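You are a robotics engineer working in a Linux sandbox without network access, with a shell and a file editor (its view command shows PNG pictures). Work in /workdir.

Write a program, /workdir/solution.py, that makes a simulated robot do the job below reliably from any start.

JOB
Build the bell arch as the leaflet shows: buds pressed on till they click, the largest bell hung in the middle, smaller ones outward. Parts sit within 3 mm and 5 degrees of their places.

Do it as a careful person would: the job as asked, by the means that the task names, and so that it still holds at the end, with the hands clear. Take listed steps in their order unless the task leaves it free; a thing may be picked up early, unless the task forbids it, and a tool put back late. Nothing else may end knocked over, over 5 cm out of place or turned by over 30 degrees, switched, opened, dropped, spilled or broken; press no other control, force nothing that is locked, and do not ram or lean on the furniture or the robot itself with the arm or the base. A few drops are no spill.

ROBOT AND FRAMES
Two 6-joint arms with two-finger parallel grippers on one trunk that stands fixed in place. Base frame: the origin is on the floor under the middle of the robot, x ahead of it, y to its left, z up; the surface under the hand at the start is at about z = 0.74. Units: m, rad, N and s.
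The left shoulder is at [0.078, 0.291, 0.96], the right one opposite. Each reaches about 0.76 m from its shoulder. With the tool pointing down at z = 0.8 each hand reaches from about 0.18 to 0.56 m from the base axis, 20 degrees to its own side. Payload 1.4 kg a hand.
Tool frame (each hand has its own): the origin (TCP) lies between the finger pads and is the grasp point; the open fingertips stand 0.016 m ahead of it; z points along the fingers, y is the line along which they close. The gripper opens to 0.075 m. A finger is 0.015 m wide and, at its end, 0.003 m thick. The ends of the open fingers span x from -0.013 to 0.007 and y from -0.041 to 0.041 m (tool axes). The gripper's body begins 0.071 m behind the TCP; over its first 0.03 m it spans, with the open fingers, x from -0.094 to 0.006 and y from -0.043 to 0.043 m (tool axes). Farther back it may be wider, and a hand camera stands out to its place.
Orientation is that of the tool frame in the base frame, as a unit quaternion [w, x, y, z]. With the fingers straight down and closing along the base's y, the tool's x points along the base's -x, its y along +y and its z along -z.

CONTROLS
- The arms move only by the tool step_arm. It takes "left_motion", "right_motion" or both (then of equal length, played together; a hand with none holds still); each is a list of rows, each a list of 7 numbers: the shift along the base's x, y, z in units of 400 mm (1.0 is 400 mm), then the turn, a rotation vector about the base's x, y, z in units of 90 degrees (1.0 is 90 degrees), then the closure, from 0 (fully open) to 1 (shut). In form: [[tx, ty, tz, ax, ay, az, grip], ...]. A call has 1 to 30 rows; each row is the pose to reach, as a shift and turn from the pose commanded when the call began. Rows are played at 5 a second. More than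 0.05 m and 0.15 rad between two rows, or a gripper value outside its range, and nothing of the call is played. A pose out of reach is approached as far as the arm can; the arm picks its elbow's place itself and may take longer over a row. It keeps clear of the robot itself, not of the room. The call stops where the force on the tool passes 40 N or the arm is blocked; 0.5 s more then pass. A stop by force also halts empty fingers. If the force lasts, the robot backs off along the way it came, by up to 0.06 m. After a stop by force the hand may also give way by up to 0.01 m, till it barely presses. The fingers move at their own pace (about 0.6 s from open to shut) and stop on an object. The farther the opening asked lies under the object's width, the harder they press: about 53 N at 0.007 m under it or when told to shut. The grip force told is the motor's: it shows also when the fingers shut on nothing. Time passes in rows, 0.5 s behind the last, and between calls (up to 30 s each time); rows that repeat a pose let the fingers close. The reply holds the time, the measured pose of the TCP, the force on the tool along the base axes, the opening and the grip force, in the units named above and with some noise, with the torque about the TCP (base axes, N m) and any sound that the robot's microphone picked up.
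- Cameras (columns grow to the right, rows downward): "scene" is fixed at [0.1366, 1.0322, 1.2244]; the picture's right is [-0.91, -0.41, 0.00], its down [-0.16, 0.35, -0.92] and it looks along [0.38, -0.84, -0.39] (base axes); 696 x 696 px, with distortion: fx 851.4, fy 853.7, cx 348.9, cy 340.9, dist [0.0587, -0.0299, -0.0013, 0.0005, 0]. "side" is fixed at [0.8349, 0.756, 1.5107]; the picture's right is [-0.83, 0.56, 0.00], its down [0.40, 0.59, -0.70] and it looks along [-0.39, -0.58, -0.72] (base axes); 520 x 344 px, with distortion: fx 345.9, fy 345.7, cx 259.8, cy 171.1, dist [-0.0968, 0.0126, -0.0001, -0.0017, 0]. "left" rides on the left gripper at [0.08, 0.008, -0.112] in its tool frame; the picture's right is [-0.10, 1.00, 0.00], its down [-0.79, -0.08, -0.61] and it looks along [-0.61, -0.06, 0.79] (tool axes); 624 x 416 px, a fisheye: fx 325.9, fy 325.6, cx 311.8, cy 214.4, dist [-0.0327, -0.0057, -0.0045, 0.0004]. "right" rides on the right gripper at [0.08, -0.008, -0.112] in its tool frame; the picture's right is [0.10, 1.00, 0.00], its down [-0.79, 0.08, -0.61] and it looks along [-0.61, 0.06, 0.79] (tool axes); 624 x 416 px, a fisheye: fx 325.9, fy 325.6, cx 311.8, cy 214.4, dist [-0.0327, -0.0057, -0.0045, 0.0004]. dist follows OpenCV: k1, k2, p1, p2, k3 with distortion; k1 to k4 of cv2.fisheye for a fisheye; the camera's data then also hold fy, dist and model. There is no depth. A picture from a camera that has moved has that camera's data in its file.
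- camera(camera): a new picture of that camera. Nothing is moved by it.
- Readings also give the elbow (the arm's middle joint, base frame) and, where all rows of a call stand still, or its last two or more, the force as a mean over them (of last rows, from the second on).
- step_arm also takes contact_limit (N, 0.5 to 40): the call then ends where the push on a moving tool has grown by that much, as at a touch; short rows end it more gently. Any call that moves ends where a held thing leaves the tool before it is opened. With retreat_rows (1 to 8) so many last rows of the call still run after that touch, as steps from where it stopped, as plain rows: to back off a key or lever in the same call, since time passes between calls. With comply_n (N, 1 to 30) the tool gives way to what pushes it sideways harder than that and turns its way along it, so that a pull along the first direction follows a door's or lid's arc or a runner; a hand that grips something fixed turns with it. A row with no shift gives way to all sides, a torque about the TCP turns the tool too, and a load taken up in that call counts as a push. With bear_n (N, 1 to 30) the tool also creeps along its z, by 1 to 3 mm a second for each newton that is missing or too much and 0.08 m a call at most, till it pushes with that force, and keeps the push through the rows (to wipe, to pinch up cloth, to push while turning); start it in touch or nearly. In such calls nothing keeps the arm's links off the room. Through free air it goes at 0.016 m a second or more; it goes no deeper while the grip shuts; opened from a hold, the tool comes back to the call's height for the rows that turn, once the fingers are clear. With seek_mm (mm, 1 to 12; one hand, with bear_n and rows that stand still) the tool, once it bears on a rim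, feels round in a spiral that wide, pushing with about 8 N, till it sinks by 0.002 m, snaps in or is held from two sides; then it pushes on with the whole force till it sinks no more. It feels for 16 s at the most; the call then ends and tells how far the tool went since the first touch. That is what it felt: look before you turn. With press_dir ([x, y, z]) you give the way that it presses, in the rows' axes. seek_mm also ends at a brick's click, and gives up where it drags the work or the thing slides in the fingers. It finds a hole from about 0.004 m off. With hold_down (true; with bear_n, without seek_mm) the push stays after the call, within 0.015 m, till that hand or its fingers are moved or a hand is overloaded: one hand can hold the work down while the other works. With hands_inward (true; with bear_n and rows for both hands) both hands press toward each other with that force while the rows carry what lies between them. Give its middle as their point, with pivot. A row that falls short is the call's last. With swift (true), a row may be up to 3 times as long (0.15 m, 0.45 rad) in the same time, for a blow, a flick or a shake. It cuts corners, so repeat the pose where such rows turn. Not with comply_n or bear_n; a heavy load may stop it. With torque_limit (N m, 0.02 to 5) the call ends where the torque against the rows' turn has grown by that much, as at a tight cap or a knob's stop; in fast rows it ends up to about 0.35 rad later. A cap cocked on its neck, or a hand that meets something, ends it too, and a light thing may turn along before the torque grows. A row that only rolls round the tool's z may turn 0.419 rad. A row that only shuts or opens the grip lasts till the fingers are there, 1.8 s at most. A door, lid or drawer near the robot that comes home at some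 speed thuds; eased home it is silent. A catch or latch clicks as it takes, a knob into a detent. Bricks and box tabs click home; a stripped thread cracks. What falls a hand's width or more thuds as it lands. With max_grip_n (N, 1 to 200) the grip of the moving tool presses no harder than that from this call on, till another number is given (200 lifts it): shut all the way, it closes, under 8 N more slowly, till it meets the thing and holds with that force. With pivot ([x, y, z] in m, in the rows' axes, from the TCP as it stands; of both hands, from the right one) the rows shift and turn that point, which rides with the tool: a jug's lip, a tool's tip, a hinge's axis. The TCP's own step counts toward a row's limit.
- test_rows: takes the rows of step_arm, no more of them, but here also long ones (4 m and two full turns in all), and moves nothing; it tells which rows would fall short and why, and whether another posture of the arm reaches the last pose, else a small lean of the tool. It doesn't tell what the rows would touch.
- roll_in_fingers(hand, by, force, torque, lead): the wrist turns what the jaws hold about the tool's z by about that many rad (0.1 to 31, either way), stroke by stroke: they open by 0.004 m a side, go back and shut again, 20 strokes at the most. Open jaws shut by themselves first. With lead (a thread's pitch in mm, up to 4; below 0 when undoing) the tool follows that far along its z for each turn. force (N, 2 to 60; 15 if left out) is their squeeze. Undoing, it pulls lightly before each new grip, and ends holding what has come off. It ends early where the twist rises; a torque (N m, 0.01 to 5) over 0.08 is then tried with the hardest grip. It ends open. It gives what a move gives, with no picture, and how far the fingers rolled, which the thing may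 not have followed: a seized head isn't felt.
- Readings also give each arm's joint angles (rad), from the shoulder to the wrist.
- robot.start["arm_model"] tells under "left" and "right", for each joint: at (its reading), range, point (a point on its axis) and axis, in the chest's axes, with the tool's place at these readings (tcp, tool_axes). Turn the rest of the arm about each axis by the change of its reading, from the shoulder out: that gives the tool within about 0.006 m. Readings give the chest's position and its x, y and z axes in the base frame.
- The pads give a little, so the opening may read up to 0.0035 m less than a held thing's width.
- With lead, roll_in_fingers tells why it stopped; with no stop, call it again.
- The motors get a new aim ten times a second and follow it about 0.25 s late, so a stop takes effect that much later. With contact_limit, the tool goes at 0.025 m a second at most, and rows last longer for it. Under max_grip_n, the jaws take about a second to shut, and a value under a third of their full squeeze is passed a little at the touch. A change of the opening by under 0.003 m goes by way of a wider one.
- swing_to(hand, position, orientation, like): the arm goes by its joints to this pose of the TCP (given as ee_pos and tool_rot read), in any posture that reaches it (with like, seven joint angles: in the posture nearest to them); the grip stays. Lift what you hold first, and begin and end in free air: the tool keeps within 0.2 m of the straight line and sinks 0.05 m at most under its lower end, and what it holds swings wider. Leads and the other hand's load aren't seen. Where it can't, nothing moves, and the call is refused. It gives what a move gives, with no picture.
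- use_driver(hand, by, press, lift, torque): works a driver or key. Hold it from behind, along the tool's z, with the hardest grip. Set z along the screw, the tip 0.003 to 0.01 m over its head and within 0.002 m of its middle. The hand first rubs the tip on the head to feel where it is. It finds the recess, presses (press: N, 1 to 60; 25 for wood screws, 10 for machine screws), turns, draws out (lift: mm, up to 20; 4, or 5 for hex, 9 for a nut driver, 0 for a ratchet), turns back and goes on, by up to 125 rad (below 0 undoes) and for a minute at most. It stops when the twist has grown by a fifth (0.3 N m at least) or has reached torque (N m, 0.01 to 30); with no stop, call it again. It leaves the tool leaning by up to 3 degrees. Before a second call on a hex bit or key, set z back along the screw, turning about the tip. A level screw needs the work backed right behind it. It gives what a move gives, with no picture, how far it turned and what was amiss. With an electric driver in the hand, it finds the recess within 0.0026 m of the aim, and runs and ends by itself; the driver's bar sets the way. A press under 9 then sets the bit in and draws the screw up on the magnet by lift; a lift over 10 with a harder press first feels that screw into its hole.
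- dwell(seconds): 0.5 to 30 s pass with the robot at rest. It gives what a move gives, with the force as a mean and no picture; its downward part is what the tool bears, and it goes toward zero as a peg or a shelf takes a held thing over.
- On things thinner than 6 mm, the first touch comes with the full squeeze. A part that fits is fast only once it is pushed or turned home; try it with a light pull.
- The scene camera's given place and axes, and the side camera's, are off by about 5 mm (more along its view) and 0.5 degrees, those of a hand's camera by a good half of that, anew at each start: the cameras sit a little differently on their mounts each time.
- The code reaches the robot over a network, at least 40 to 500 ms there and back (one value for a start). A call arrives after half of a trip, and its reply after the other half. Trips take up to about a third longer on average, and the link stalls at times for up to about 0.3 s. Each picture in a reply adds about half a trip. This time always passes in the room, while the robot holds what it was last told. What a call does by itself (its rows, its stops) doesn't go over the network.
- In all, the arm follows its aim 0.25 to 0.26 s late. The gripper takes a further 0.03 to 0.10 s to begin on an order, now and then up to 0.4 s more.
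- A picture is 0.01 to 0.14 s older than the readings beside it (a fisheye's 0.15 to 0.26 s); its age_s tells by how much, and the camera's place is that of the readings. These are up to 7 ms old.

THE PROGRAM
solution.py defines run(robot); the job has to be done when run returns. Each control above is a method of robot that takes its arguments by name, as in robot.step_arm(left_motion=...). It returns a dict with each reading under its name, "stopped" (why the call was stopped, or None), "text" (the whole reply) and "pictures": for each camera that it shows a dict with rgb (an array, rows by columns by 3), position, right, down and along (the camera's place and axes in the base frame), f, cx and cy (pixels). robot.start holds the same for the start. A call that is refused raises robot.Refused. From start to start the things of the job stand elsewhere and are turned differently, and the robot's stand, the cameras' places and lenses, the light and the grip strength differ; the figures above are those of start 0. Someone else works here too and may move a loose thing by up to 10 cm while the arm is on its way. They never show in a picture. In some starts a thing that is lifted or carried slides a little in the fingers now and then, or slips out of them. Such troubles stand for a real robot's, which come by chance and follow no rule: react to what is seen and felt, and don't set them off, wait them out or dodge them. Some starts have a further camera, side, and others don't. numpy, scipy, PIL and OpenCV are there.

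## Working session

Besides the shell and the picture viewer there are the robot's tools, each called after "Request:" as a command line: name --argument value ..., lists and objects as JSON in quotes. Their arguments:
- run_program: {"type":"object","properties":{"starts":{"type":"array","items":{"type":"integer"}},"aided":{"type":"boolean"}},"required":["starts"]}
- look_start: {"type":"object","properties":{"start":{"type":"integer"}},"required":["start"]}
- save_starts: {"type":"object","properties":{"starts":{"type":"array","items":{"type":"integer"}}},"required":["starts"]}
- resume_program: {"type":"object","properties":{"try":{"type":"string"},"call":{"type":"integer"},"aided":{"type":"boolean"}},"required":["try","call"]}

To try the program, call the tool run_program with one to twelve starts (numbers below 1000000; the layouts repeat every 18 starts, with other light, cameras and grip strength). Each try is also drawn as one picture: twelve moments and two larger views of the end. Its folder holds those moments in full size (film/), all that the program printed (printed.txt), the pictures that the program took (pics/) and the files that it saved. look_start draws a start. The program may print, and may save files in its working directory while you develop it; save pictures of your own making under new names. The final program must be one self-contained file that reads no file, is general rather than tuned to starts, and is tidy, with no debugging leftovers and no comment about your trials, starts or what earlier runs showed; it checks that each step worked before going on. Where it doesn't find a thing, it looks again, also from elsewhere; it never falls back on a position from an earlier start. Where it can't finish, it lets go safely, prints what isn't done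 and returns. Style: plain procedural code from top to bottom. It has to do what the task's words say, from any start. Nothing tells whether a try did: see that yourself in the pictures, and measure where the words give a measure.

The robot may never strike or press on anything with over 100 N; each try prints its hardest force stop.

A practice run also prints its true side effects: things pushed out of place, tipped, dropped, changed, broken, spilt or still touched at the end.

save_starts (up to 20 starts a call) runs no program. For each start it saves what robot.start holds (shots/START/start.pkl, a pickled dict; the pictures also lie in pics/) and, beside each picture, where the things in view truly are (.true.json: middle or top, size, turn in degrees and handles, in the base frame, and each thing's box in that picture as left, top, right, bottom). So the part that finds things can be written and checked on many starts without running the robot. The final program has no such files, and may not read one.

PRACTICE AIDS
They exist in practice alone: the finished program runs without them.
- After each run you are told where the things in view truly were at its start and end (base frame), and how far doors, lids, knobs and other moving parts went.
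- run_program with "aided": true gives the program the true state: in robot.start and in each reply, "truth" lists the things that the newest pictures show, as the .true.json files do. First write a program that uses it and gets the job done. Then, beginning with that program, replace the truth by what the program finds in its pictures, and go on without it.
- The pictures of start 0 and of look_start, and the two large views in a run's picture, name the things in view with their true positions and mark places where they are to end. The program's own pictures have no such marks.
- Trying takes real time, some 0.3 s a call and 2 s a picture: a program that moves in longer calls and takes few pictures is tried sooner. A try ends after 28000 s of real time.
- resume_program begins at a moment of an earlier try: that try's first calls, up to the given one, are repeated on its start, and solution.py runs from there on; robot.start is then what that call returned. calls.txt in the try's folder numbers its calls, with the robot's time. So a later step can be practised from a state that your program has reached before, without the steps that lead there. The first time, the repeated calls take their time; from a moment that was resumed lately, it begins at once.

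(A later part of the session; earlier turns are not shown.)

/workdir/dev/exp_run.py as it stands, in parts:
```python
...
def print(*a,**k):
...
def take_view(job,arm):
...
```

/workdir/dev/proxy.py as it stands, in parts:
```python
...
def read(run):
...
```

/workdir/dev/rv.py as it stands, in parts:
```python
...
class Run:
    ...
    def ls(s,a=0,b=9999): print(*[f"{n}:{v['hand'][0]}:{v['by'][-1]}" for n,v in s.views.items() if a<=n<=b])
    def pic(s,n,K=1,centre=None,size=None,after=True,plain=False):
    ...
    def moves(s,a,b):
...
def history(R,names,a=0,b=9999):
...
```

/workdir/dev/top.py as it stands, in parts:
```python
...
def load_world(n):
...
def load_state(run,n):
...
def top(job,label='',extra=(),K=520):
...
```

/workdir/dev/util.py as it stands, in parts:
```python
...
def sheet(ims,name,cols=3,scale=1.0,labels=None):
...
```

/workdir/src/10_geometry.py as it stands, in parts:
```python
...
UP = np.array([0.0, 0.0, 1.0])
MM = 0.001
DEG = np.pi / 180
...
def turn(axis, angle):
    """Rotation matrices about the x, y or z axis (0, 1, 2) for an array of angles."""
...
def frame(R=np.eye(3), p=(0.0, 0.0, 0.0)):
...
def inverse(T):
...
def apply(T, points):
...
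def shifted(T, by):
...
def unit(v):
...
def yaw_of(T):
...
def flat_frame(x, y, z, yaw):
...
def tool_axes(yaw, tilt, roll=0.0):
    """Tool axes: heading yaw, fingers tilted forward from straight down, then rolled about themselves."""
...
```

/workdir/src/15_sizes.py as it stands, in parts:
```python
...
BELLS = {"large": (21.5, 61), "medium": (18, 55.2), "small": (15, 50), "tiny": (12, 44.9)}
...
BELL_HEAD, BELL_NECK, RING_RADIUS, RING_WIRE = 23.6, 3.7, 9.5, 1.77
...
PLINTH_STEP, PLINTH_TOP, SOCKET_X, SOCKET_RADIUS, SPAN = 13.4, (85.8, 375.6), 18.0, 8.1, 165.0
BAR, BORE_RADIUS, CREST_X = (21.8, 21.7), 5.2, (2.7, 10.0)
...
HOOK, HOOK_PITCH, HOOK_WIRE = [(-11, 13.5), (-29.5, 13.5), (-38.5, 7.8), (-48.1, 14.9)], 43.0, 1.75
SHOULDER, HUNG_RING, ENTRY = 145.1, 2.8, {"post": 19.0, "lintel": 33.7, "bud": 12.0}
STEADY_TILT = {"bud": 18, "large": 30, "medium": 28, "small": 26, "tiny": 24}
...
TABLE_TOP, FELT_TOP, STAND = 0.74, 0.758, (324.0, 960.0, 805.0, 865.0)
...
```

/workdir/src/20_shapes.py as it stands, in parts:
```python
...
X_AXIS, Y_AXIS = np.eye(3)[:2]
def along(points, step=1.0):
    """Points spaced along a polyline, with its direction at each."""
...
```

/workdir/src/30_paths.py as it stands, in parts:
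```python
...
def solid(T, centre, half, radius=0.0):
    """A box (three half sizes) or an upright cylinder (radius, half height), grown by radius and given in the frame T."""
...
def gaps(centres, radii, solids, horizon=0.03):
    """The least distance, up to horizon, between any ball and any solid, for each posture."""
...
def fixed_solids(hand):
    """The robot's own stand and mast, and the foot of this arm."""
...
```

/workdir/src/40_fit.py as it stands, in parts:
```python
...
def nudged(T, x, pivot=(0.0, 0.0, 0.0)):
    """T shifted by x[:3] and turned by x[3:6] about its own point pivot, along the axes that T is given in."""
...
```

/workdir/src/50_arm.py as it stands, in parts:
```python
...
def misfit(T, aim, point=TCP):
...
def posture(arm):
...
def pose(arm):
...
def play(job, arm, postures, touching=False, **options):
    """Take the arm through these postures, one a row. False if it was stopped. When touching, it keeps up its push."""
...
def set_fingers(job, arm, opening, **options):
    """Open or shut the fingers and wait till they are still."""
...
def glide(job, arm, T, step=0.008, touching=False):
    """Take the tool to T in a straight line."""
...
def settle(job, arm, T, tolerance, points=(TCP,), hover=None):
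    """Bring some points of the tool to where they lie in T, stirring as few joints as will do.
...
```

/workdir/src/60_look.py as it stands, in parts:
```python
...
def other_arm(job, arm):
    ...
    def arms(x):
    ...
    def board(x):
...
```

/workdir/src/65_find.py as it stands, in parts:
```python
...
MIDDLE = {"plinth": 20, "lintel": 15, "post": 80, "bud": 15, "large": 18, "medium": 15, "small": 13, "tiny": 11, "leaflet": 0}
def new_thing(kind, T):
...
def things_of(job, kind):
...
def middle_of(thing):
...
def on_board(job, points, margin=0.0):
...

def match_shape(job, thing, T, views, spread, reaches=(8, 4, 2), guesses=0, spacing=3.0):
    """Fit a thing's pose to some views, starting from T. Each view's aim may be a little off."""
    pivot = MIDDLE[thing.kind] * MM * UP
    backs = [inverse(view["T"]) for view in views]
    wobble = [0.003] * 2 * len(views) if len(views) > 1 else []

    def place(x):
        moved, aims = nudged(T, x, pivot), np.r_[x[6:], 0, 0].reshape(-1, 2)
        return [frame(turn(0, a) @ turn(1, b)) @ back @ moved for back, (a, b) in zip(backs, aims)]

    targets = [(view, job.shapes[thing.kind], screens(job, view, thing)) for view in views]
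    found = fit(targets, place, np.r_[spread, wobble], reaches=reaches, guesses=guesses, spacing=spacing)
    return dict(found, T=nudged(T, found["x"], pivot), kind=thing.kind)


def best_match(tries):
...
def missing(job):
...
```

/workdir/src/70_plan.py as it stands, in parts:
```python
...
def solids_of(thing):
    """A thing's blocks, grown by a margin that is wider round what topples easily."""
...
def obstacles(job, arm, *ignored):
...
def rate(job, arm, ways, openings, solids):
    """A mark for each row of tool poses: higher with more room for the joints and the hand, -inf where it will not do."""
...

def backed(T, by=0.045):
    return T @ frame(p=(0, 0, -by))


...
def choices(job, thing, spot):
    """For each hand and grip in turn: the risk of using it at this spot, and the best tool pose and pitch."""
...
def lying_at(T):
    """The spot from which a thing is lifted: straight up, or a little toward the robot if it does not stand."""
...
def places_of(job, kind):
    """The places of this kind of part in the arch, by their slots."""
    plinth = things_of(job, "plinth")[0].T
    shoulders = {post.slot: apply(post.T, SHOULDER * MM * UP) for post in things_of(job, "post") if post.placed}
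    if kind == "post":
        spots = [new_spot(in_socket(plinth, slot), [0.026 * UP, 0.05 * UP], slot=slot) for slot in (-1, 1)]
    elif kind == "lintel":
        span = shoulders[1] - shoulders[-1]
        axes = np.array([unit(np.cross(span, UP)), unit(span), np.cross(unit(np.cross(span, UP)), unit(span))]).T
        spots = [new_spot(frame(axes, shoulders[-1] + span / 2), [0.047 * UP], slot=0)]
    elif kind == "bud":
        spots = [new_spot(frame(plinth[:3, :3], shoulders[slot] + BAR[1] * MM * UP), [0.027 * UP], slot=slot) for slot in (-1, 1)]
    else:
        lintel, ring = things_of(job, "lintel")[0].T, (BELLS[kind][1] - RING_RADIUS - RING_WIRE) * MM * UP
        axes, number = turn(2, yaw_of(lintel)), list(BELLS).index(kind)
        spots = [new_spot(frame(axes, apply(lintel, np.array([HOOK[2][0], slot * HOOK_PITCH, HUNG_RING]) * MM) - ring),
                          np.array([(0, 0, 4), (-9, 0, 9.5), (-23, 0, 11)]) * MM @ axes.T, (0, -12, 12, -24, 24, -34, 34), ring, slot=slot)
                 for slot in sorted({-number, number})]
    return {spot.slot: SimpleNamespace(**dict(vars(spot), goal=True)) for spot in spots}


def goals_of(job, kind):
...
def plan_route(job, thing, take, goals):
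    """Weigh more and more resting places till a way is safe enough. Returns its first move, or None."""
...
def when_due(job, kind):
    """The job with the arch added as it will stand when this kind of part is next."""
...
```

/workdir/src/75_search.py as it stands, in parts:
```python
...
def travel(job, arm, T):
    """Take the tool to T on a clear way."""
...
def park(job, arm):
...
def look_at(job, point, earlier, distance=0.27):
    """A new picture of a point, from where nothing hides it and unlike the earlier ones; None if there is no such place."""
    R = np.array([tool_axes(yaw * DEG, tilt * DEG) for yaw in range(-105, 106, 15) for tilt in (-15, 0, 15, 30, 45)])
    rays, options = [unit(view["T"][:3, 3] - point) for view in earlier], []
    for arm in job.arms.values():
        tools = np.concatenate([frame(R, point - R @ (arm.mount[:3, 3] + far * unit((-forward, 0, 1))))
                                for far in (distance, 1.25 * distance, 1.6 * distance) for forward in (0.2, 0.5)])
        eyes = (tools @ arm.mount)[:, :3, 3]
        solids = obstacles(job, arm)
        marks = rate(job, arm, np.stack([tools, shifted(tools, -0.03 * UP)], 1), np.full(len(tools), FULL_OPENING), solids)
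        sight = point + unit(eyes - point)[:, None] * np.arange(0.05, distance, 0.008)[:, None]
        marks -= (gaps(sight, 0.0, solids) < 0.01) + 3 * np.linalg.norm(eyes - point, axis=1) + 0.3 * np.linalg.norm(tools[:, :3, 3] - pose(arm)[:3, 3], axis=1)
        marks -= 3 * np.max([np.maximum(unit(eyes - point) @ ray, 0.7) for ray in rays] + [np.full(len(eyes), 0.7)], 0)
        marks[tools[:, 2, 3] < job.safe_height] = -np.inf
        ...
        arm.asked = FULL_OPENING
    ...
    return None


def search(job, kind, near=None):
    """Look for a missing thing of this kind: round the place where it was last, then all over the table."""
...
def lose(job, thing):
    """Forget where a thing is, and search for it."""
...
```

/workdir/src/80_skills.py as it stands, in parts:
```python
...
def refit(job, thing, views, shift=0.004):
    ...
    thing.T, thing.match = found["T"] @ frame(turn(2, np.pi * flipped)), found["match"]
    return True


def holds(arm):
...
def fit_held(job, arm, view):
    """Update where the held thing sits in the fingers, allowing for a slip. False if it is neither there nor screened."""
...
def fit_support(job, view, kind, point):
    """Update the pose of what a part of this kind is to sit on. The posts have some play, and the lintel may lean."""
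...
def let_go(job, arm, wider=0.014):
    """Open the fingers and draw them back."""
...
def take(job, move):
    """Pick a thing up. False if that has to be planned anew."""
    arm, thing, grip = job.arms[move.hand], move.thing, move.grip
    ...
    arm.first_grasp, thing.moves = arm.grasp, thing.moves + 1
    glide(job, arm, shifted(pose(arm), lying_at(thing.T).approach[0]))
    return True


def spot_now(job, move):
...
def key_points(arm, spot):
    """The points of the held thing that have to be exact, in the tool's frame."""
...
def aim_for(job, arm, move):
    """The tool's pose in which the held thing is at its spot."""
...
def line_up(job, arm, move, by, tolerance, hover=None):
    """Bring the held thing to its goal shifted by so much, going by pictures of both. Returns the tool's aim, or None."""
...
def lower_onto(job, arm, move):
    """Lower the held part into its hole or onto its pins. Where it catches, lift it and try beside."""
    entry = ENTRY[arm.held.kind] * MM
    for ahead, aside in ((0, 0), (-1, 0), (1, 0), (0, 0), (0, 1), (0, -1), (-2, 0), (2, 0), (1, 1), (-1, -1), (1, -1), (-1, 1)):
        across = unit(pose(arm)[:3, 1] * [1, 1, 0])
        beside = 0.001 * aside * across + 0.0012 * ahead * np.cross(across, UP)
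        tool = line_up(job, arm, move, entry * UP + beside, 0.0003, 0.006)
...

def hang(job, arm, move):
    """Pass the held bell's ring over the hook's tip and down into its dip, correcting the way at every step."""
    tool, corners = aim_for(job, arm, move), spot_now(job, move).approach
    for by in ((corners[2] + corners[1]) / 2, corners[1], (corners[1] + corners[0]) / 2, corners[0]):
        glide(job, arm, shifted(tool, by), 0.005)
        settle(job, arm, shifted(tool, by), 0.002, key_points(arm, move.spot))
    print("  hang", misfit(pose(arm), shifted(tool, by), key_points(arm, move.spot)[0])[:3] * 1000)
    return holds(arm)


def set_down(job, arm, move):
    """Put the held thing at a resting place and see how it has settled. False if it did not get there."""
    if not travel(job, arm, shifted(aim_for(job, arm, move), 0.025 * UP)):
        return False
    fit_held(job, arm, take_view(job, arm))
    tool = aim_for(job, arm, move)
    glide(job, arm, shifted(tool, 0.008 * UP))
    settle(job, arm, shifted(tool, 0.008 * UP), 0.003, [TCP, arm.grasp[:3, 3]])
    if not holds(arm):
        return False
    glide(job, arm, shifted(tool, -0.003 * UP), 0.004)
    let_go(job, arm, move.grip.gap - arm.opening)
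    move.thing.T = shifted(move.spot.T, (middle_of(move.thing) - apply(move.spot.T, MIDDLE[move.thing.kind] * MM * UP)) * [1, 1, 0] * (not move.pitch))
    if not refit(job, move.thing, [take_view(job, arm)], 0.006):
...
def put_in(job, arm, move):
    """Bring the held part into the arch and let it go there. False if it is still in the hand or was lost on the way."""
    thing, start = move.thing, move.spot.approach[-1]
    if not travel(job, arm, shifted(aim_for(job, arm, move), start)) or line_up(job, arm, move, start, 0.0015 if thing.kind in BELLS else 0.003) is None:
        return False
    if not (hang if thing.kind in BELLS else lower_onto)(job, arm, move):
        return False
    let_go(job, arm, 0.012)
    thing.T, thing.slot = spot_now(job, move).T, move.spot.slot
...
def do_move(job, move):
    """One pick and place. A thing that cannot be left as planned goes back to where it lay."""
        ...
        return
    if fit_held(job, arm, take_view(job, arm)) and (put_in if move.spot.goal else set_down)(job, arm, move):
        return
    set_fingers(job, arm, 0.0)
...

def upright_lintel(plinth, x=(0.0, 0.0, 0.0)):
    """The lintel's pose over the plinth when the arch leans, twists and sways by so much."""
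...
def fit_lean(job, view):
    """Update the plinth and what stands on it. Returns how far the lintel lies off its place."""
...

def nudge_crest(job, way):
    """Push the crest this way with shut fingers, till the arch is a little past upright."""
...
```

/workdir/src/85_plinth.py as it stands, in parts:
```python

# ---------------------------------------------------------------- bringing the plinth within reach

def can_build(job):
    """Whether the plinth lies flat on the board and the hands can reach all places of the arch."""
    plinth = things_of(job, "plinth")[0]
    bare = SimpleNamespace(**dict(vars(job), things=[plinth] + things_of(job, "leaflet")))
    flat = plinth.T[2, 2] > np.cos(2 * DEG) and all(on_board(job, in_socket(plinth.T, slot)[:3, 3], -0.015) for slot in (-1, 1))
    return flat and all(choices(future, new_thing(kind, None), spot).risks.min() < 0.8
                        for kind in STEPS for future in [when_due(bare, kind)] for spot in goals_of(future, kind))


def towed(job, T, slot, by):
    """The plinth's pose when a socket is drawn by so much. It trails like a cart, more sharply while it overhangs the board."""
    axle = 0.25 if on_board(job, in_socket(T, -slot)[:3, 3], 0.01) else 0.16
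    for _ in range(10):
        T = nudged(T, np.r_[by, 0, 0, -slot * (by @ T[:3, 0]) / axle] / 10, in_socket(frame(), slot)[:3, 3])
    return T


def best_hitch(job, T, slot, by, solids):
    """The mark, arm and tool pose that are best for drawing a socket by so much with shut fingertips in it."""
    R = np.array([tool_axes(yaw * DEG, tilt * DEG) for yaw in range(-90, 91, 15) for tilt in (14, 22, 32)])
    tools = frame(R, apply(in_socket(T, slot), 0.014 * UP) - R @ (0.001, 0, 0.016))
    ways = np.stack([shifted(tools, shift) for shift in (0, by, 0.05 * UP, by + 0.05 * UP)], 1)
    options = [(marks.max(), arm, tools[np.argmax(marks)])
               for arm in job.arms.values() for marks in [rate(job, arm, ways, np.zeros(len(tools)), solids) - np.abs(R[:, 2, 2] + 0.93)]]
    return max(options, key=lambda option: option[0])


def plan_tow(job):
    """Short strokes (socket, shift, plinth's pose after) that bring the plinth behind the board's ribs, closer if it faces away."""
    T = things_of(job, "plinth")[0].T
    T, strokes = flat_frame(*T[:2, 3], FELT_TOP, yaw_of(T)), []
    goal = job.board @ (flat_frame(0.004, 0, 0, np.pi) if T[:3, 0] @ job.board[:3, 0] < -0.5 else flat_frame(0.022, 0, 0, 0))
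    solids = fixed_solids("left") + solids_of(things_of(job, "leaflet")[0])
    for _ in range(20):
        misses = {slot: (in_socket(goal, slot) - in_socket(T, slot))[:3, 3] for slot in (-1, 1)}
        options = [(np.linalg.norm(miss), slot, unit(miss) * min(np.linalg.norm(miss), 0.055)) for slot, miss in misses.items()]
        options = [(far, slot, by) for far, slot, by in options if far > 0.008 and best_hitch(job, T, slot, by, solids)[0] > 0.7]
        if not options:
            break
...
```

```bash
cd /workdir && cat runs/011_start14/dbg.txt | cut -c1-170
```

```text
tow pinch -1 [-50.   0.   0.] 0.01 left 1.48 tilt 21.999999999999996
  refit True [589.5 156.9 756.6] 178.1 0.7 0.58
  refit True [590.2 156.4 757.5] 178.0 0.8 0.59
  down [-1.3  0.5 -7. ] [-10.    0.4   2.2]
  down [-1.7 -0.2 -6.6] [-9.9 -0.3  5.4]
    grip [(array([589., 157., 775.]), 88.0, 0)] tcp [574.7 337.4 809. ] w 14.2 [-2.2 -0.7  2.6]
    lift [(array([587., 157., 776.]), 89.0, 0)] tcp [571.4 336.9 812.6] w 14.2 [-2.6 -0.2 -7. ]
  miss [-0.   1.   7.2  0.2 -0.2  1.3] [ 7.8  1.  -4.2] 14.2
  miss [ 6.4  5.7  6.6  0.6 -1.7  0.8] [ 7.3  0.6 -6.5] 14.2
  miss [ 5.5  3.8  5.6  0.5 -1.4  0.3] [ 1.6 -1.8 -9.1] 14.2
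  miss [ 2.1  2.1  0.8  0.  -0.4  1. ] [ 3.8 -2.4 -8.4] 14.2
    drawn [(array([562., 155., 778.]), 98.0, 1)] tcp [519.6 334.4 818.2] w 14.2 [ 3.8 -2.4 -8.4]
    left [(array([561., 155., 775.]), 98.0, 0)] tcp [504.3 333.9 852.5] w 20.2 [ 5.3  0.5 -1.5]
  refit after True [562.9 154.6 758.6] -172.4 1.2
tow in 1 [-50.   0.   0.] 0.01 left -inf tilt 14.0
tow in -1 [-50.   0.   0.] 0.01 left 1.47 tilt 21.999999999999996
  refit True [561.9 152.3 760.7] -172.9 1.1 0.53
  refit True [561.4 152.2 759.8] -172.9 1.0 0.53
  down [-2.7  1.2 -6.4] [-10.4   1.1   4.7]
  down [-2.  -1.4 -4.8] [-10.3  -1.3   8.8]
    grip [(array([562., 155., 775.]), 98.0, 0)] tcp [531.9 315.5 815.2] w 30.1 [-2.  -0.5  1.6]
    lift [(array([562., 155., 775.]), 98.0, 0)] tcp [532.6 315.5 825.5] w 30.1 [ 6.3 -0.1 -1.5]
  miss [-3.3 -0.6 -0.8 -0.2  0.9 -0.1] [ 5.7  1.3 -1.2] 30.1
  miss [-4.2  0.7 -2.3  0.   1.1  0.1] [ 5.6  1.7 -0.7] 30.1
  miss [-3.3 -0.1  0.4 -0.   0.7  0. ] [-0.6 -0.2  1.7] 30.1
  miss [-0.7 -0.1  0.1 -0.   0.1 -0. ] [ 2.   0.  -0.6] 30.1
    drawn [(array([562., 155., 775.]), 98.0, 0)] tcp [482.1 317.3 825.1] w 30.1 [ 2.   0.  -0.6]
    left [(array([562., 155., 775.]), 98.0, 0)] tcp [465.8 316.9 855. ] w 0.0 [ 4.3 -0.6 -1.4]
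  refit after True [547.7 153.2 764.6] -172.5 9.0
tow pinch 1 [-30.   0.   0.] 0.0 left -inf tilt 14.0
Not done: 2 of 2 post
Not done: 1 of 1 lintel
Not done: 2 of 2 bud
Not done: 1 of 1 large
Not done: 2 of 2 medium
Not done: 2 of 2 small
Not done: 2 of 2 tiny
end 128 204.0 122 left ['post', 'lintel', 'bud', 'large', 'medium', 'small', 'tiny']
```

```bash
cd /workdir/dev && python - <<'E'
from rv import *
R=Run('011_start14'); 
off=69
R.ls()
ims=[]
for n in list(R.views)[:14]:
    if R.views[n]['by'][-1] in('grip','drawn','try_tow'):
        k=n-off if n not in R.calls or R.calls[n][0]!='camera' else n
        ims.append(R.pic(n,4,(312,205),480,after=False))
sheet(ims[:8],'a',4)
E
```

```text
72:l:try_tow 75:l:try_tow 83:l:grip 87:l:lift 93:l:drawn 98:l:left 99:l:try_tow 101:l:try_tow 104:l:try_tow 111:l:grip 115:l:lift 121:l:drawn 126:l:left 127:l:try_tow
```

View /workdir/tmp/a.png

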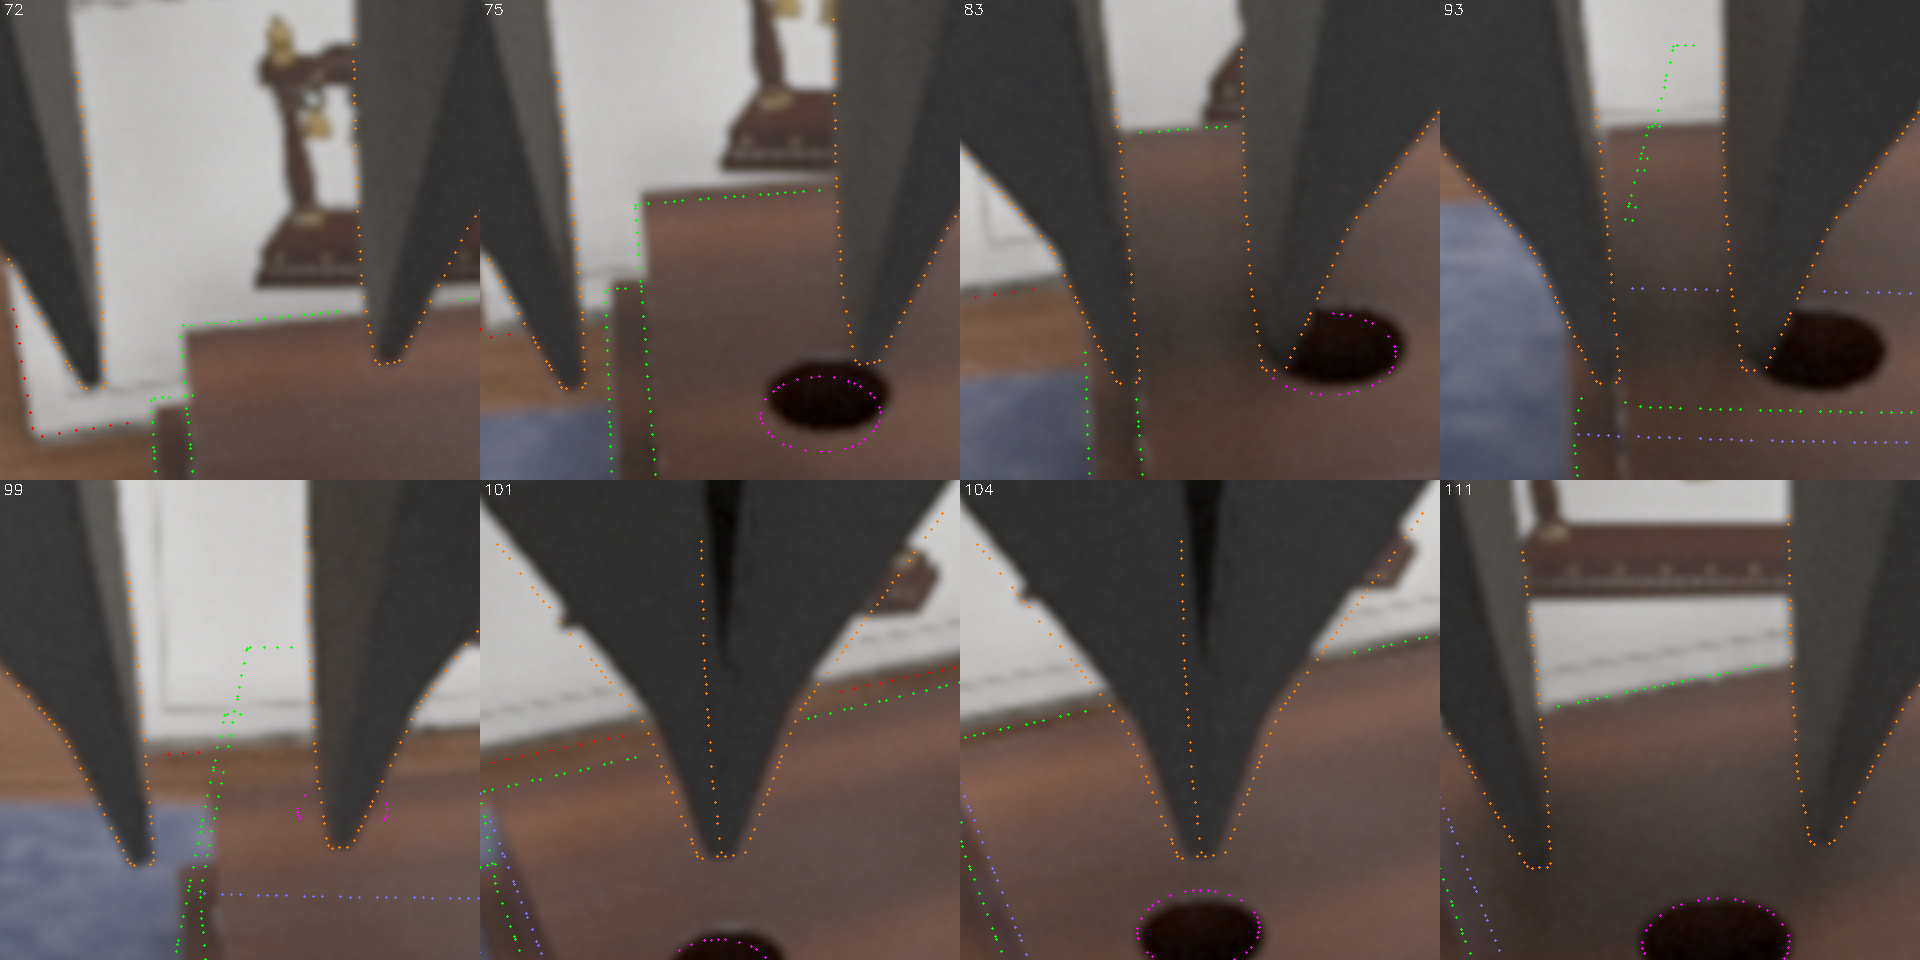

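```bash
cd /workdir
python - <<'E'
import re
def sub(f,a,b,n=1):
    s=open(f).read(); assert s.count(a)>=1,(f,a); open(f,'w').write(s.replace(a,b) if n==0 else s.replace(a,b,n))
# hang geometry
sub('src/15_sizes.py','SHOULDER, HUNG_RING, ENTRY = 145.1, 2.8,','SHOULDER, HUNG_RING, ENTRY = 145.1, 10.5,')
sub('src/70_plan.py','(BELLS[kind][1] - RING_RADIUS - RING_WIRE) * MM * UP\n        axes','(BELLS[kind][1] - 2 * RING_WIRE) * MM * UP\n        axes')
sub('src/70_plan.py','[(0, 0, 4), (-9, 0, 9.5), (-23, 0, 11)]','[(0, 0, 4), (-4, 0, 9.5), (-23, 0, 11.4)]')
sub('src/75_search.py','for forward in (0.2, 0.5)','for forward in (0.3, 0.55)')
s=open('src/80_skills.py').read()
a=s.index('def hang('); b=s.index('def set_down(')
s=s[:a]+'''def hang(job, arm, move):
    """Pass the held bell's ring over the hook's tip and down into its dip. Where a picture does not show it there, go back and try anew."""
    for _ in range(3):
        low, high, start = spot_now(job, move).approach
        tool = line_up(job, arm, move, start, 0.0015)
        if tool is None:
            return False
        for by in (start + high) / 2 - start, high - start, low - start:
            glide(job, arm, shifted(tool, by), 0.005)
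            settle(job, arm, shifted(tool, by), 0.002, key_points(arm, move.spot))
        view = take_view(job, arm)
        fit_held(job, arm, view)
        fit_support(job, view, arm.held.kind, middle_of(arm.held))
        ahead, aside, above = apply(inverse(spot_now(job, move).T) @ pose(arm) @ arm.grasp, move.spot.pivot) - move.spot.pivot
        print("  hang", np.array([ahead, aside, above]) * 1000)
        if holds(arm) and ahead > -0.005 and abs(aside) < 0.006 and -0.004 < above < 0.012:
            return True
        for by in high - start, 0 * start:
            glide(job, arm, shifted(tool, by), 0.005)
    return False


'''+s[b:]
s=s.replace('''    thing, start = move.thing, move.spot.approach[-1]
    if not travel(job, arm, shifted(aim_for(job, arm, move), start)) or line_up(job, arm, move, start, 0.0015 if thing.kind in BELLS else 0.003) is None:
        return False
    if not (hang if thing.kind in BELLS else lower_onto)(job, arm, move):
        return False
''','''    thing, start = move.thing, move.spot.approach[-1]
    if not (travel(job, arm, shifted(aim_for(job, arm, move), start)) and (hang if thing.kind in BELLS else lower_onto)(job, arm, move)):
        return False
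''')
s=s.replace('''    entry = ENTRY[arm.held.kind] * MM
''','''    entry = ENTRY[arm.held.kind] * MM
    if line_up(job, arm, move, move.spot.approach[-1], 0.003) is None:
        return False
''')
s=s.replace('''    """Pick a thing up. False''','''    """Close the fingers on a thing. False''')
s=s.replace('''    glide(job, arm, shifted(pose(arm), lying_at(thing.T).approach[0]))
    return True
''','''    return True
''')
s=s.replace('''        return
    if fit_held(job, arm, take_view(job, arm)) and''','''        return
    glide(job, arm, shifted(pose(arm), lying_at(thing.T).approach[0]))
    if fit_held(job, arm, take_view(job, arm)) and''')
a=s.index('def nudge_crest(')
s=s[:a]+'''def crest_hold(job):
    """The mark, arm and tool pose (in the plinth's frame) that are best for pinching the crest of the upright arch."""
    plinth = things_of(job, "plinth")[0]
    R = np.array([turn(1, lean * DEG) @ tool_axes(heading * DEG, tilt * DEG)
                  for lean in range(-36, 37, 6) for heading in (90, -90) for tilt in (-15, 0, 15, 30)])
    local = upright_lintel(frame()) @ frame(R, (np.array([np.mean(CREST_X), 0, 53]) - R @ (-1, 0, 9)) * MM)
    ways = np.stack([plinth.T @ local, backed(plinth.T @ local)], 1)
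    solids = obstacles(job, job.arms["left"], *things_of(job, "lintel"))
    return best_of(job, lambda arm: rate(job, arm, ways, np.full(len(R), CREST_GAP), solids) - 1.5 * np.abs(R[:, 2, 1]), local)


def straighten(job, beyond):
    """Shut the fingers gently on the crest at a place so far beyond upright, let the bells calm down and let go."""
    plinth, (mark, arm, local) = things_of(job, "plinth")[0], crest_hold(job)
    arm.asked, local = CREST_GAP, shifted(local, beyond * X_AXIS)
    print("  crest", mark, arm.hand, local[:3, 2], beyond)
    if np.isinf(mark) or not (park(job, other_arm(job, arm)) and travel(job, arm, backed(plinth.T @ local))):
        return
    fit_lean(job, take_view(job, arm))
    if glide(job, arm, plinth.T @ local, 0.006):
        settle(job, arm, plinth.T @ local, 0.0008)
        set_fingers(job, arm, 0.0, max_grip_n=4)
        play(job, arm, [posture(arm)] * 10)
        print("  pinched", arm.opening, misfit(pose(arm), plinth.T @ local)[:3] * 1000)
        fit_lean(job, take_view(job, arm))
        set_fingers(job, arm, arm.opening + 0.004)
    let_go(job, arm, 0.02)


def set_upright(job):
    """The posts have play in their sockets, so the bells' weight can leave the arch leaning. True once it stands straight."""
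    plinth, beyond = things_of(job, "plinth")[0], 0.0015
    for _ in range(3):
        straighten(job, beyond)
        view = look_at(job, apply(plinth.T, 0.11 * UP), [], 0.3)
        lean = fit_lean(job, view) @ plinth.T[:3, 0] if view else 0.0
        if abs(lean) < 0.002:
            break
        beyond -= np.clip(lean, -0.002, 0.002)
    return abs(lean) < 0.003
'''
s=s.replace('''def upright_lintel(''','''CREST_GAP = 0.042


def upright_lintel(''')
open('src/80_skills.py','w').write(s)
sub('src/70_plan.py','def backed(','''def best_of(job, marks_of, tools):
    """The best mark that either arm has for any of these tool poses, with that arm and pose."""
    options = [(marks.max(), arm, tools[np.argmax(marks)]) for arm in job.arms.values() for marks in [marks_of(arm)]]
    return max(options, key=lambda option: option[0])


def backed(''')
sub('src/65_find.py','''def match_shape(job, thing, T, views, spread, reaches=(8, 4, 2), guesses=0, spacing=3.0):
    """Fit a thing's pose to some views, starting from T. Each view's aim may be a little off."""
    pivot = MIDDLE[thing.kind] * MM * UP
''','''def match_shape(job, thing, T, views, spread, reaches=(8, 4, 2), guesses=0, spacing=3.0, pivot=None):
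    """Fit a thing's pose to some views, starting from T and turning about pivot or its middle. Each view's aim may be a little off."""
    pivot = MIDDLE[thing.kind] * MM * UP if pivot is None else pivot
''')
open('src/85_plinth.py','w').write('''

# ---------------------------------------------------------------- bringing the plinth within reach
# The plinth is too wide for the fingers. It is pinched by the wall of a socket, and that end is lifted a little and drawn along.

WALL_GAP, TOW_LIFT, TOW_STROKE = 0.031, 0.01, 0.07


def socket_mouth(slot):
    return np.array([SOCKET_X, slot * SPAN, 35]) * MM


def lies_flat(job, T):
    return T[2, 2] > np.cos(3 * DEG) and all(on_board(job, apply(T, socket_mouth(slot)), -0.015) for slot in (-1, 1))


def laid_flat(T):
    return flat_frame(*T[:2, 3], FELT_TOP, yaw_of(T))


def can_build(job):
    """Whether the plinth lies flat on the board and the hands can reach all places of the arch."""
    plinth = things_of(job, "plinth")[0]
    bare = SimpleNamespace(**dict(vars(job), things=[plinth] + things_of(job, "leaflet")))
    return lies_flat(job, plinth.T) and all(choices(future, new_thing(kind, None), spot).risks.min() < 0.8
                                            for kind in STEPS for future in [when_due(bare, kind)] for spot in goals_of(future, kind))


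def towed(job, T, slot, by):
    """The plinth's pose when a socket is drawn by so much. It trails like a cart, more sharply while it overhangs the board."""
    axle = 0.34 if on_board(job, apply(T, socket_mouth(-slot)), 0.03) else 0.22
    for _ in range(10):
        T = nudged(T, np.r_[by, 0, 0, -slot * (by @ T[:3, 0]) / axle] / 10, socket_mouth(slot))
    return T


def wall_pinches(slot):
    """Tool poses, in the plinth's frame, with the corner of one fingertip deep in a socket and the other finger outside."""
    poses = []
    for outward, headings in ((slot * Y_AXIS, (0, np.pi)), (X_AXIS, (np.pi / 2, -np.pi / 2))):
        for heading, tilt in ((heading, tilt * DEG) for heading in headings for tilt in range(16, 53, 6)):
            R, sunk = tool_axes(heading, tilt), 0.007 * turn(2, heading) @ (np.cos(2 * tilt), 0, np.sin(2 * tilt))
            poses.append(frame(R, socket_mouth(slot) + (WALL_GAP / 2 - 0.001) * outward - sunk - R @ (0.0065, 0, 0.016)))
    return np.array(poses)


def best_hitch(job, T, slot, by, solids):
    """The mark, arm and tool pose that are best for drawing a socket by so much."""
    local = wall_pinches(slot)
    tools, ends = T @ local, towed(job, T, slot, by) @ local
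    ways = np.stack([tools, backed(tools), ends, backed(ends)], 1)
    return best_of(job, lambda arm: rate(job, arm, ways, np.full(len(local), WALL_GAP), solids) - 1.5 * np.abs(local[:, 2, 2] + 0.83), tools)


def plan_tow(job):
    """Short strokes (socket, shift, plinth's pose after) that bring the plinth behind the board's ribs.

    While one end is too far out to be reached, the other is drawn past its goal.
    """
    T, strokes = laid_flat(things_of(job, "plinth")[0].T), []
    goal = job.board @ (flat_frame(0.008, 0, 0, np.pi) if T[:3, 0] @ job.board[:3, 0] < -0.5 else flat_frame(0.014, 0, 0, 0))
    solids = fixed_solids("left") + solids_of(things_of(job, "leaflet")[0])
    for _ in range(15):
        misses = [(slot, (apply(goal, socket_mouth(slot) + past * slot * Y_AXIS) - apply(T, socket_mouth(slot))))
                  for past in (0.0, 0.035) for slot in (-1, 1)]
        misses = sorted(misses[:2], key=lambda miss: -np.linalg.norm(miss[1])) + misses[2:] * (not lies_flat(job, T))
        options = ((slot, unit(miss) * min(np.linalg.norm(miss), TOW_STROKE)) for slot, miss in misses
                   if np.linalg.norm(miss) > 0.012 and (lies_flat(job, T) or miss @ T[:3, 1] * slot > -0.3 * np.linalg.norm(miss)))
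        slot, by = next((option for option in options if best_hitch(job, T, *option, solids)[0] > 0.2), (0, None))
        if not slot:
            break
        T = towed(job, T, slot, by)
        strokes.append((slot, by, T))
    return strokes


def plan_clearing(job, strokes):
    """A move that takes a part out of the way of the plinth or of the hand that draws it, or None."""
    swept = [solid(T, (0, 0, 0.03), (0.05, 0.195, 0.05), 0.012) for _, _, T in strokes]
    swept += [solid(frame(), apply(T, socket_mouth(slot)) - back * by + (-0.06, 0, 0.17), (0.1, 0.06, 0.1), 0.012)
              for slot, by, T in strokes for back in (0, 1)]
    done = SimpleNamespace(**dict(vars(job), things=[new_thing("plinth", strokes[-1][2])] + job.things))
    for thing in (thing for thing in job.things if thing.kind in STEPS and thing.moves < 3):
        if gaps(apply(thing.T, job.shapes[thing.kind]["skin"])[None], 0.0, swept)[0] < 0:
            future = when_due(done, thing.kind)
            future.reserved = [(R, centre, half, 0.025) for R, centre, half, _ in swept]
            move = plan_route(future, thing, choices(job, thing, lying_at(thing.T)), [choices(future, thing, spot) for spot in goals_of(future, thing.kind)])
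            if move:
                return move
    return None


def refit_plinth(job, views, guesses, slot):
    """Fit the plinth from each of some poses, turning about a socket, and keep the best. False if the pictures show it at none."""
    plinth, tries = things_of(job, "plinth")[0], []
    for T in guesses:
        tilt = 0.008 if lies_flat(job, T) else 0.06
        tries.append(match_shape(job, plinth, T, views, [0.004, 0.004, 0.002 + tilt / 15, tilt, tilt, 0.04], (24, 12, 6, 3, 2), 300, 4.0, socket_mouth(slot)))
    found = best_match(tries)
    print("  plinth", [round(t["match"], 2) for t in tries])
    if found["match"] > 0.42:
        plinth.T = laid_flat(found["T"]) if lies_flat(job, found["T"]) else found["T"]
    return found["match"] > 0.42


def tow(job, slot, by):
    """One stroke, pulling till the soft arm has got there. The plinth is then looked at anew."""
    plinth = things_of(job, "plinth")[0]
    mark, arm, tool = best_hitch(job, plinth.T, slot, by, obstacles(job, job.arms["left"], plinth))
    grip = SimpleNamespace(gap=WALL_GAP, point=(inverse(plinth.T) @ tool)[:3, 3], widths=(0.011, 0.024), force=200)
    print("  hitch", round(mark, 2), arm.hand, np.arccos(-tool[2, 2]) / DEG)
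    if np.isinf(mark) or not take(job, SimpleNamespace(thing=plinth, hand=arm.hand, grip=grip, take=tool)):
        return
    start, local = plinth.T, inverse(plinth.T) @ pose(arm)
    for share in (0, 0, 0, 0.35, 0.7, 1, 1, 1):
        aim = shifted(towed(job, start, slot, share * by) @ local, TOW_LIFT * UP)
        if not (holds(arm) and glide(job, arm, aim, 0.006, touching=True)):
            break
    print("  drawn", misfit(pose(arm), aim) * np.repeat([1000, 1 / DEG], 3), arm.force, arm.opening)
    glide(job, arm, shifted(pose(arm), -1.2 * TOW_LIFT * UP), 0.004)
    let_go(job, arm, 0.006)
    views = [take_view(job, arm)]
    views += filter(None, [look_at(job, middle_of(plinth), views, 0.3)])
    guesses = [nudged(plinth.T, np.r_[0, 0, 0, 0, 0, yaw * DEG], socket_mouth(slot)) for yaw in (0, -5, 5)]
    if not refit_plinth(job, views, guesses + [laid_flat(T) for T in guesses] + [start], slot):
        lose(job, plinth)


def bring_plinth(job):
    """The first step of the leaflet. A plinth that lies too far out or askew is drawn in, as far as that succeeds."""
    for _ in range(25):
        if "plinth" in missing(job) and not search(job, "plinth"):
            return False
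        strokes = [] if can_build(job) else plan_tow(job)
        if not strokes:
            break
        move = plan_clearing(job, strokes)
        if move:
            do_move(job, move)
        else:
            tow(job, *strokes[0][:2])
    return "plinth" not in missing(job)
''')
E
cat > dev/t62.py <<'E'
from top import *
ims=[]
for run,n in (('010_start14',28),('010_start7',28)):
    job=load_state(run,n); t=time.time(); st=plan_tow(job)
    ims.append(top(job,f'{run} {n}',[(T,.05,.195) for _,_,T in st],640))
    print([(s,(b*1000).round().tolist()) for s,b,_ in st],time.time()-t)
    P=things_of(job,'plinth')[0]; T=laid_flat(P.T); solids=fixed_solids("left") + solids_of(things_of(job, "leaflet")[0])
    for s,b,T2 in st:
        m,arm,tool=best_hitch(job,T,s,b,solids); P.T=T=T2; print(round(m,2),arm.hand,round(np.arccos(-tool[2,2])/DEG),can_build(job),end=' | ')
    print()
sheet(ims,'a',2)
for n in range(18):
    try: job=load_world(n)
    except Exception: continue
    if n in(7,14): continue
    fut=when_due(job,'tiny'); fut.things=[t for t in fut.things if t.placed or t.kind in('plinth','leaflet')]
    m,arm,L=crest_hold(fut); print(n,(things_of(job,'plinth')[0].T[:2,3]*1000).round(),round(m,2),arm.hand[0],round(np.arcsin(L[2,1])/DEG),round(np.arcsin(L[2,0])/DEG),end=' | ')
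E
cd dev && python t62.py
```

```text
[(-1, [-69.0, 9.0, 0.0]), (1, [-70.0, 1.0, 0.0]), (-1, [-46.0, 1.0, 0.0]), (1, [-37.0, -2.0, 0.0])] 0.057466745376586914
1.48 left 34 False | 1.39 right 34 False | 1.47 left 34 False | 1.39 right 34 True | 
[(1, [-1.0, 70.0, 0.0]), (1, [-1.0, 70.0, 0.0]), (1, [-1.0, 70.0, 0.0]), (1, [-1.0, 70.0, 0.0]), (1, [-0.0, 14.0, 0.0]), (-1, [-67.0, -20.0, 0.0]), (-1, [-67.0, -20.0, 0.0]), (-1, [-46.0, -14.0, 0.0])] 0.08535456657409668
1.39 left 34 False | 1.45 left 34 False | 1.37 left 34 False | 1.35 left 34 False | 1.42 left 34 False | 1.27 left 40 False | 1.42 right 34 True | 1.39 right 34 True | 
0 [480. 199.] 1.0 l -12 15 | 1 [446.  79.] 1.16 l 6 -30 | 2 [459. 200.] 1.25 l 0 -30 | 3 [382.  59.] 1.23 r 0 -30 | 4 [452. 211.] 1.03 l 12 -15 | 5 [549.  85.] 0.87 l 18 -28 | 6 [483.  92.] 0.87 l 18 -28 | 8 [390. 246.] 1.06 l 12 0 | 11 [440.  43.] 1.2 l 6 -30 | 12 [534. 197.] 0.88 l 18 -14 | 13 [495.  48.] 1.04 l 12 -29 | 16 [393. 248.] 1.05 l 12 0 | 17 [376. 201.] 1.15 l 6 -30 | 
```

View /workdir/tmp/a.png

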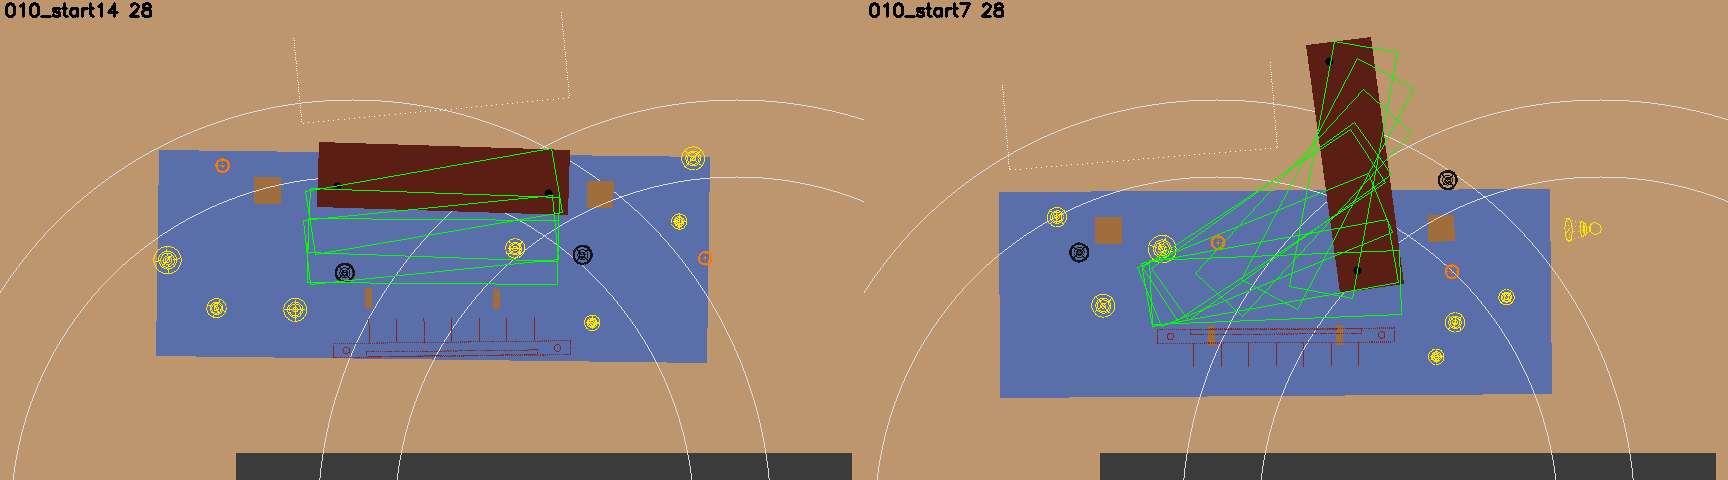

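```bash
cd /workdir && sed -i 's/flat_frame(0.014, 0, 0, 0)/flat_frame(0.035, 0, 0, 0)/' src/85_plinth.py && cd dev && python - <<'E'
from rv import *
R=Run('010_start13'); R.ls(114,142); R.moves(124,135)
R0=Run('010_start0'); R0.ls(60,130); history(R0,['post'],60,170)
R0.moves(78,100)
for n,c in R0.calls.items():
    if c[2].get('stopped'): R0.moves(n-1,n+1)
E
```

```text
114:l:set_down 116:l:take 119:l:take 127:l:do_move 131:l:line_up 134:l:set_down 140:l:set_down 142:l:look_at
124 l 2 [ 3.9 -3.4  4.2] [-0.5 -0.6  0. ] -> [433.6  24.6 814.2] F [-1.9, -1.1, 2.2] w 46.6   {'max_grip_n': 200.0}
125 l 2 [ 0.  -0.   0.1] [-0. -0.  0.] -> [433.6  24.6 814.2] F [-2.3, -0.2, 2.5] w 46.6   {'max_grip_n': 200.0}
126 l 6 [ 5.5 -4.2 58.2] [-1.1 -1.4 -0.5] -> [427.4  28.  837.1] F [-0.5, 1.1, -5.2] w 46.6   
127 camera
128 l 24 [ 41.9  -2.  133. ] [0.7 1.3 0.7] -> [467.7  23.5 989. ] F [-6.3, 4.7, -6.0] w 46.6   
129 l 3 [ 6.4  1.2 10.5] [-1.2 -1.6  2.2] -> [ 475.7   21.9 1001.4] F [-6.2, 5.4, -6.0] w 46.6   
130 l 3 [-15.5   5.5 -14.8] [ 1.5  4.5 -0.9] -> [471.5  23.6 999.1] F [-1.7, -0.2, -2.7] w 46.6   
131 camera
132 l 2 [ 2.2 -1.7  4.8] [-0.5 -0.7 -0. ] -> [470.1  24.4 997.6] F [-3.6, 2.9, -3.5] w 46.6   
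133 l 24 [ -30.8   -5.4 -155.2] [-0.4 -3.4 -1.8] -> [428.2  26.5 835.4] F [-5.4, 4.3, -1.4] w 46.6   
134 camera
135 l 3 [-11.7   4.5 -26.8] [1.4 0.6 1.1] -> [427.1  23.8 818.7] F [0.3, -0.2, 1.1] w 46.6   
60:l:put_in 63:r:take 65:r:take 71:r:do_move 76:r:line_up 78:r:line_up 82:r:line_up 88:r:line_up 93:r:line_up 101:r:line_up 118:r:line_up 123:r:line_up 126:r:line_up
60 ned post [499, 363, 862] 156.0 0 | 60 ned post [398, -205, 847] -97.0 0 | 71 ned post [399, -205, 881] -96.0 0 | 76 ned post [503, 26, 910] 62.0 1 | 78 ned post [495, 37, 907] 63.0 3 | 82 ned post [496, 35, 900] 63.0 5 | 88 ned post [503, 40, 883] 63.0 2 | 93 ned post [498, 35, 882] 63.0 2 | 101 ned post [495, 34, 883] 63.0 1 | 118 ned post [498, 28, 883] 57.0 6 | 123 ned post [504, 21, 883] 57.0 3 | 126 ned post [501, 25, 883] 58.0 1 | 143 ned post [497, 37, 879] 57.0 2 | 157 ned post [498, 34, 863] 57.0 1 | 160 ned post [498, 34, 877] 57.0 1 | 169 ned post [498, 34, 862] 56.0 0 | 
78 camera
79 r 4 [  5.  -10.5  -6.5] [6.5 1.9 0.9] -> [496.1  32.5 974.1] F [-1.0, 0.0, 0.2] w 8.7   
80 r 3 [ 1.4 -3.2  5.4] [2.  0.2 0.3] -> [496.3  29.8 976.7] F [2.0, 0.8, 0.1] w 8.7   
81 r 3 [ 1.  -2.1  3.3] [1.2 0.1 0.1] -> [497.1  28.9 979.2] F [-3.8, -1.0, -0.7] w 8.7   
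82 camera
83 r 3 [-3.8 10.   0.8] [-5.1 -1.1 -0.7] -> [493.2  36.8 983.6] F [-6.4, -3.7, -2.4] w 8.7   
84 r 4 [  6.9   2.6 -29. ] [-0.2 -1.6  1.6] -> [501.   39.8 970.6] F [1.0, -0.2, 1.7] w 8.7   
85 r 3 [-4.1 -1.7 -7.3] [-0.8  2.   0. ] -> [499.4  38.9 961.6] F [2.5, 0.5, 2.7] w 8.7   
86 r 3 [-1.9  2.3 12.5] [ 1.7  1.5 -0.9] -> [499.7  39.2 962.5] F [7.4, 0.9, 4.4] w 8.7   
87 r 3 [-1.  -0.4 -3.2] [-0.3  0.6  0. ] -> [499.6  39.2 962.1] F [-0.9, -0.6, 0.7] w 8.7   
88 camera
89 r 3 [-0.6 -5.8 15.9] [-2.3 -2.4 -0.6] -> [496.5  37.2 963.4] F [10.0, 2.6, 1.8] w 8.7   
90 r 3 [-1.2 -1.8 -4.2] [-0.9  0.5 -0.1] -> [496.3  36.9 963. ] F [6.9, 1.6, 0.1] w 8.7   
91 r 3 [-0.4 -1.3 -2.1] [-0.7  0.1 -0.1] -> [495.4  36.3 962.6] F [1.4, 1.0, -0.8] w 8.7   
92 r 3 [ 0.1 -0.9 -1.3] [-0.5 -0.  -0.1] -> [495.6  36.4 962.8] F [9.5, 3.2, 2.1] w 8.7   
93 camera
94 r 3 [-1.2 -1.6 -2. ] [-0.6 -1.2  1.2] -> [494.6  35.8 962.1] F [0.7, 1.6, -0.5] w 8.7   
95 r 3 [ 3.4 -0.1 -1.2] [-0.7  0.8 -1.8] -> [495.1  36.  962.1] F [5.5, 2.0, 1.1] w 8.7   
96 r 3 [-0.1 -1.  -1.4] [-0.5 -0.  -0. ] -> [495.7  34.8 962.1] F [5.5, 2.9, 1.2] w 8.7   
97 r 5 [  0.    0.  -31.9] [-1.3  3.1  0. ] -> [495.4  35.2 960. ] F [-8.0, -3.0, 1.0] w 8.7   
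98 r 5 [ -0.9  -0.4 -15.1] [-0.7  1.6  0. ] -> [496.3  35.4 959.3] F [-7.5, -3.1, 6.2] w 8.7   
99 r 5 [ -1.4  -0.3 -14. ] [-0.5  1.6  0. ] -> [499.   33.5 957.7] F [-7.7, -4.7, 8.5] w 8.7   
100 r 4 [-2.   4.4 57.7] [ 3.1 -9.   1.7] -> [491.9  37.1 962.3] F [9.9, 2.7, 3.0] w 8.7   
455 l 3 [11.8  2.6 10.8] [ 0.3 -3.2  1.6] -> [614.2 507.6 771.2] F [-9.5, -2.8, 1.2] w 48.2   
456 l 3 [ 0.9  0.3 -4.3] [ 0.1 -0.2 -0. ] -> [622.5 510.8 772. ] F [-5.5, -2.6, 1.0] w 48.2 stopped in row 3 (left hand): the force on the tool passed its limit at 40 N (the readings are from after the stop); the commanded pose is now the measured one {'stops so far': '1, the hardest at 40 N', 'stopped in row 3 (left hand)': 'the force on the tool passed its limit at 40 N (the readings are from after the stop); the commanded pose is now the measured one'} 
457 l 2 [-0. -0. -0.] [-0.  0. -0.] -> [621.4 510.4 774. ] F [-0.3, -0.3, 2.5] w 28.9  {'stops so far': '1, the hardest at 40 N'} {'max_grip_n': 20.0}
```

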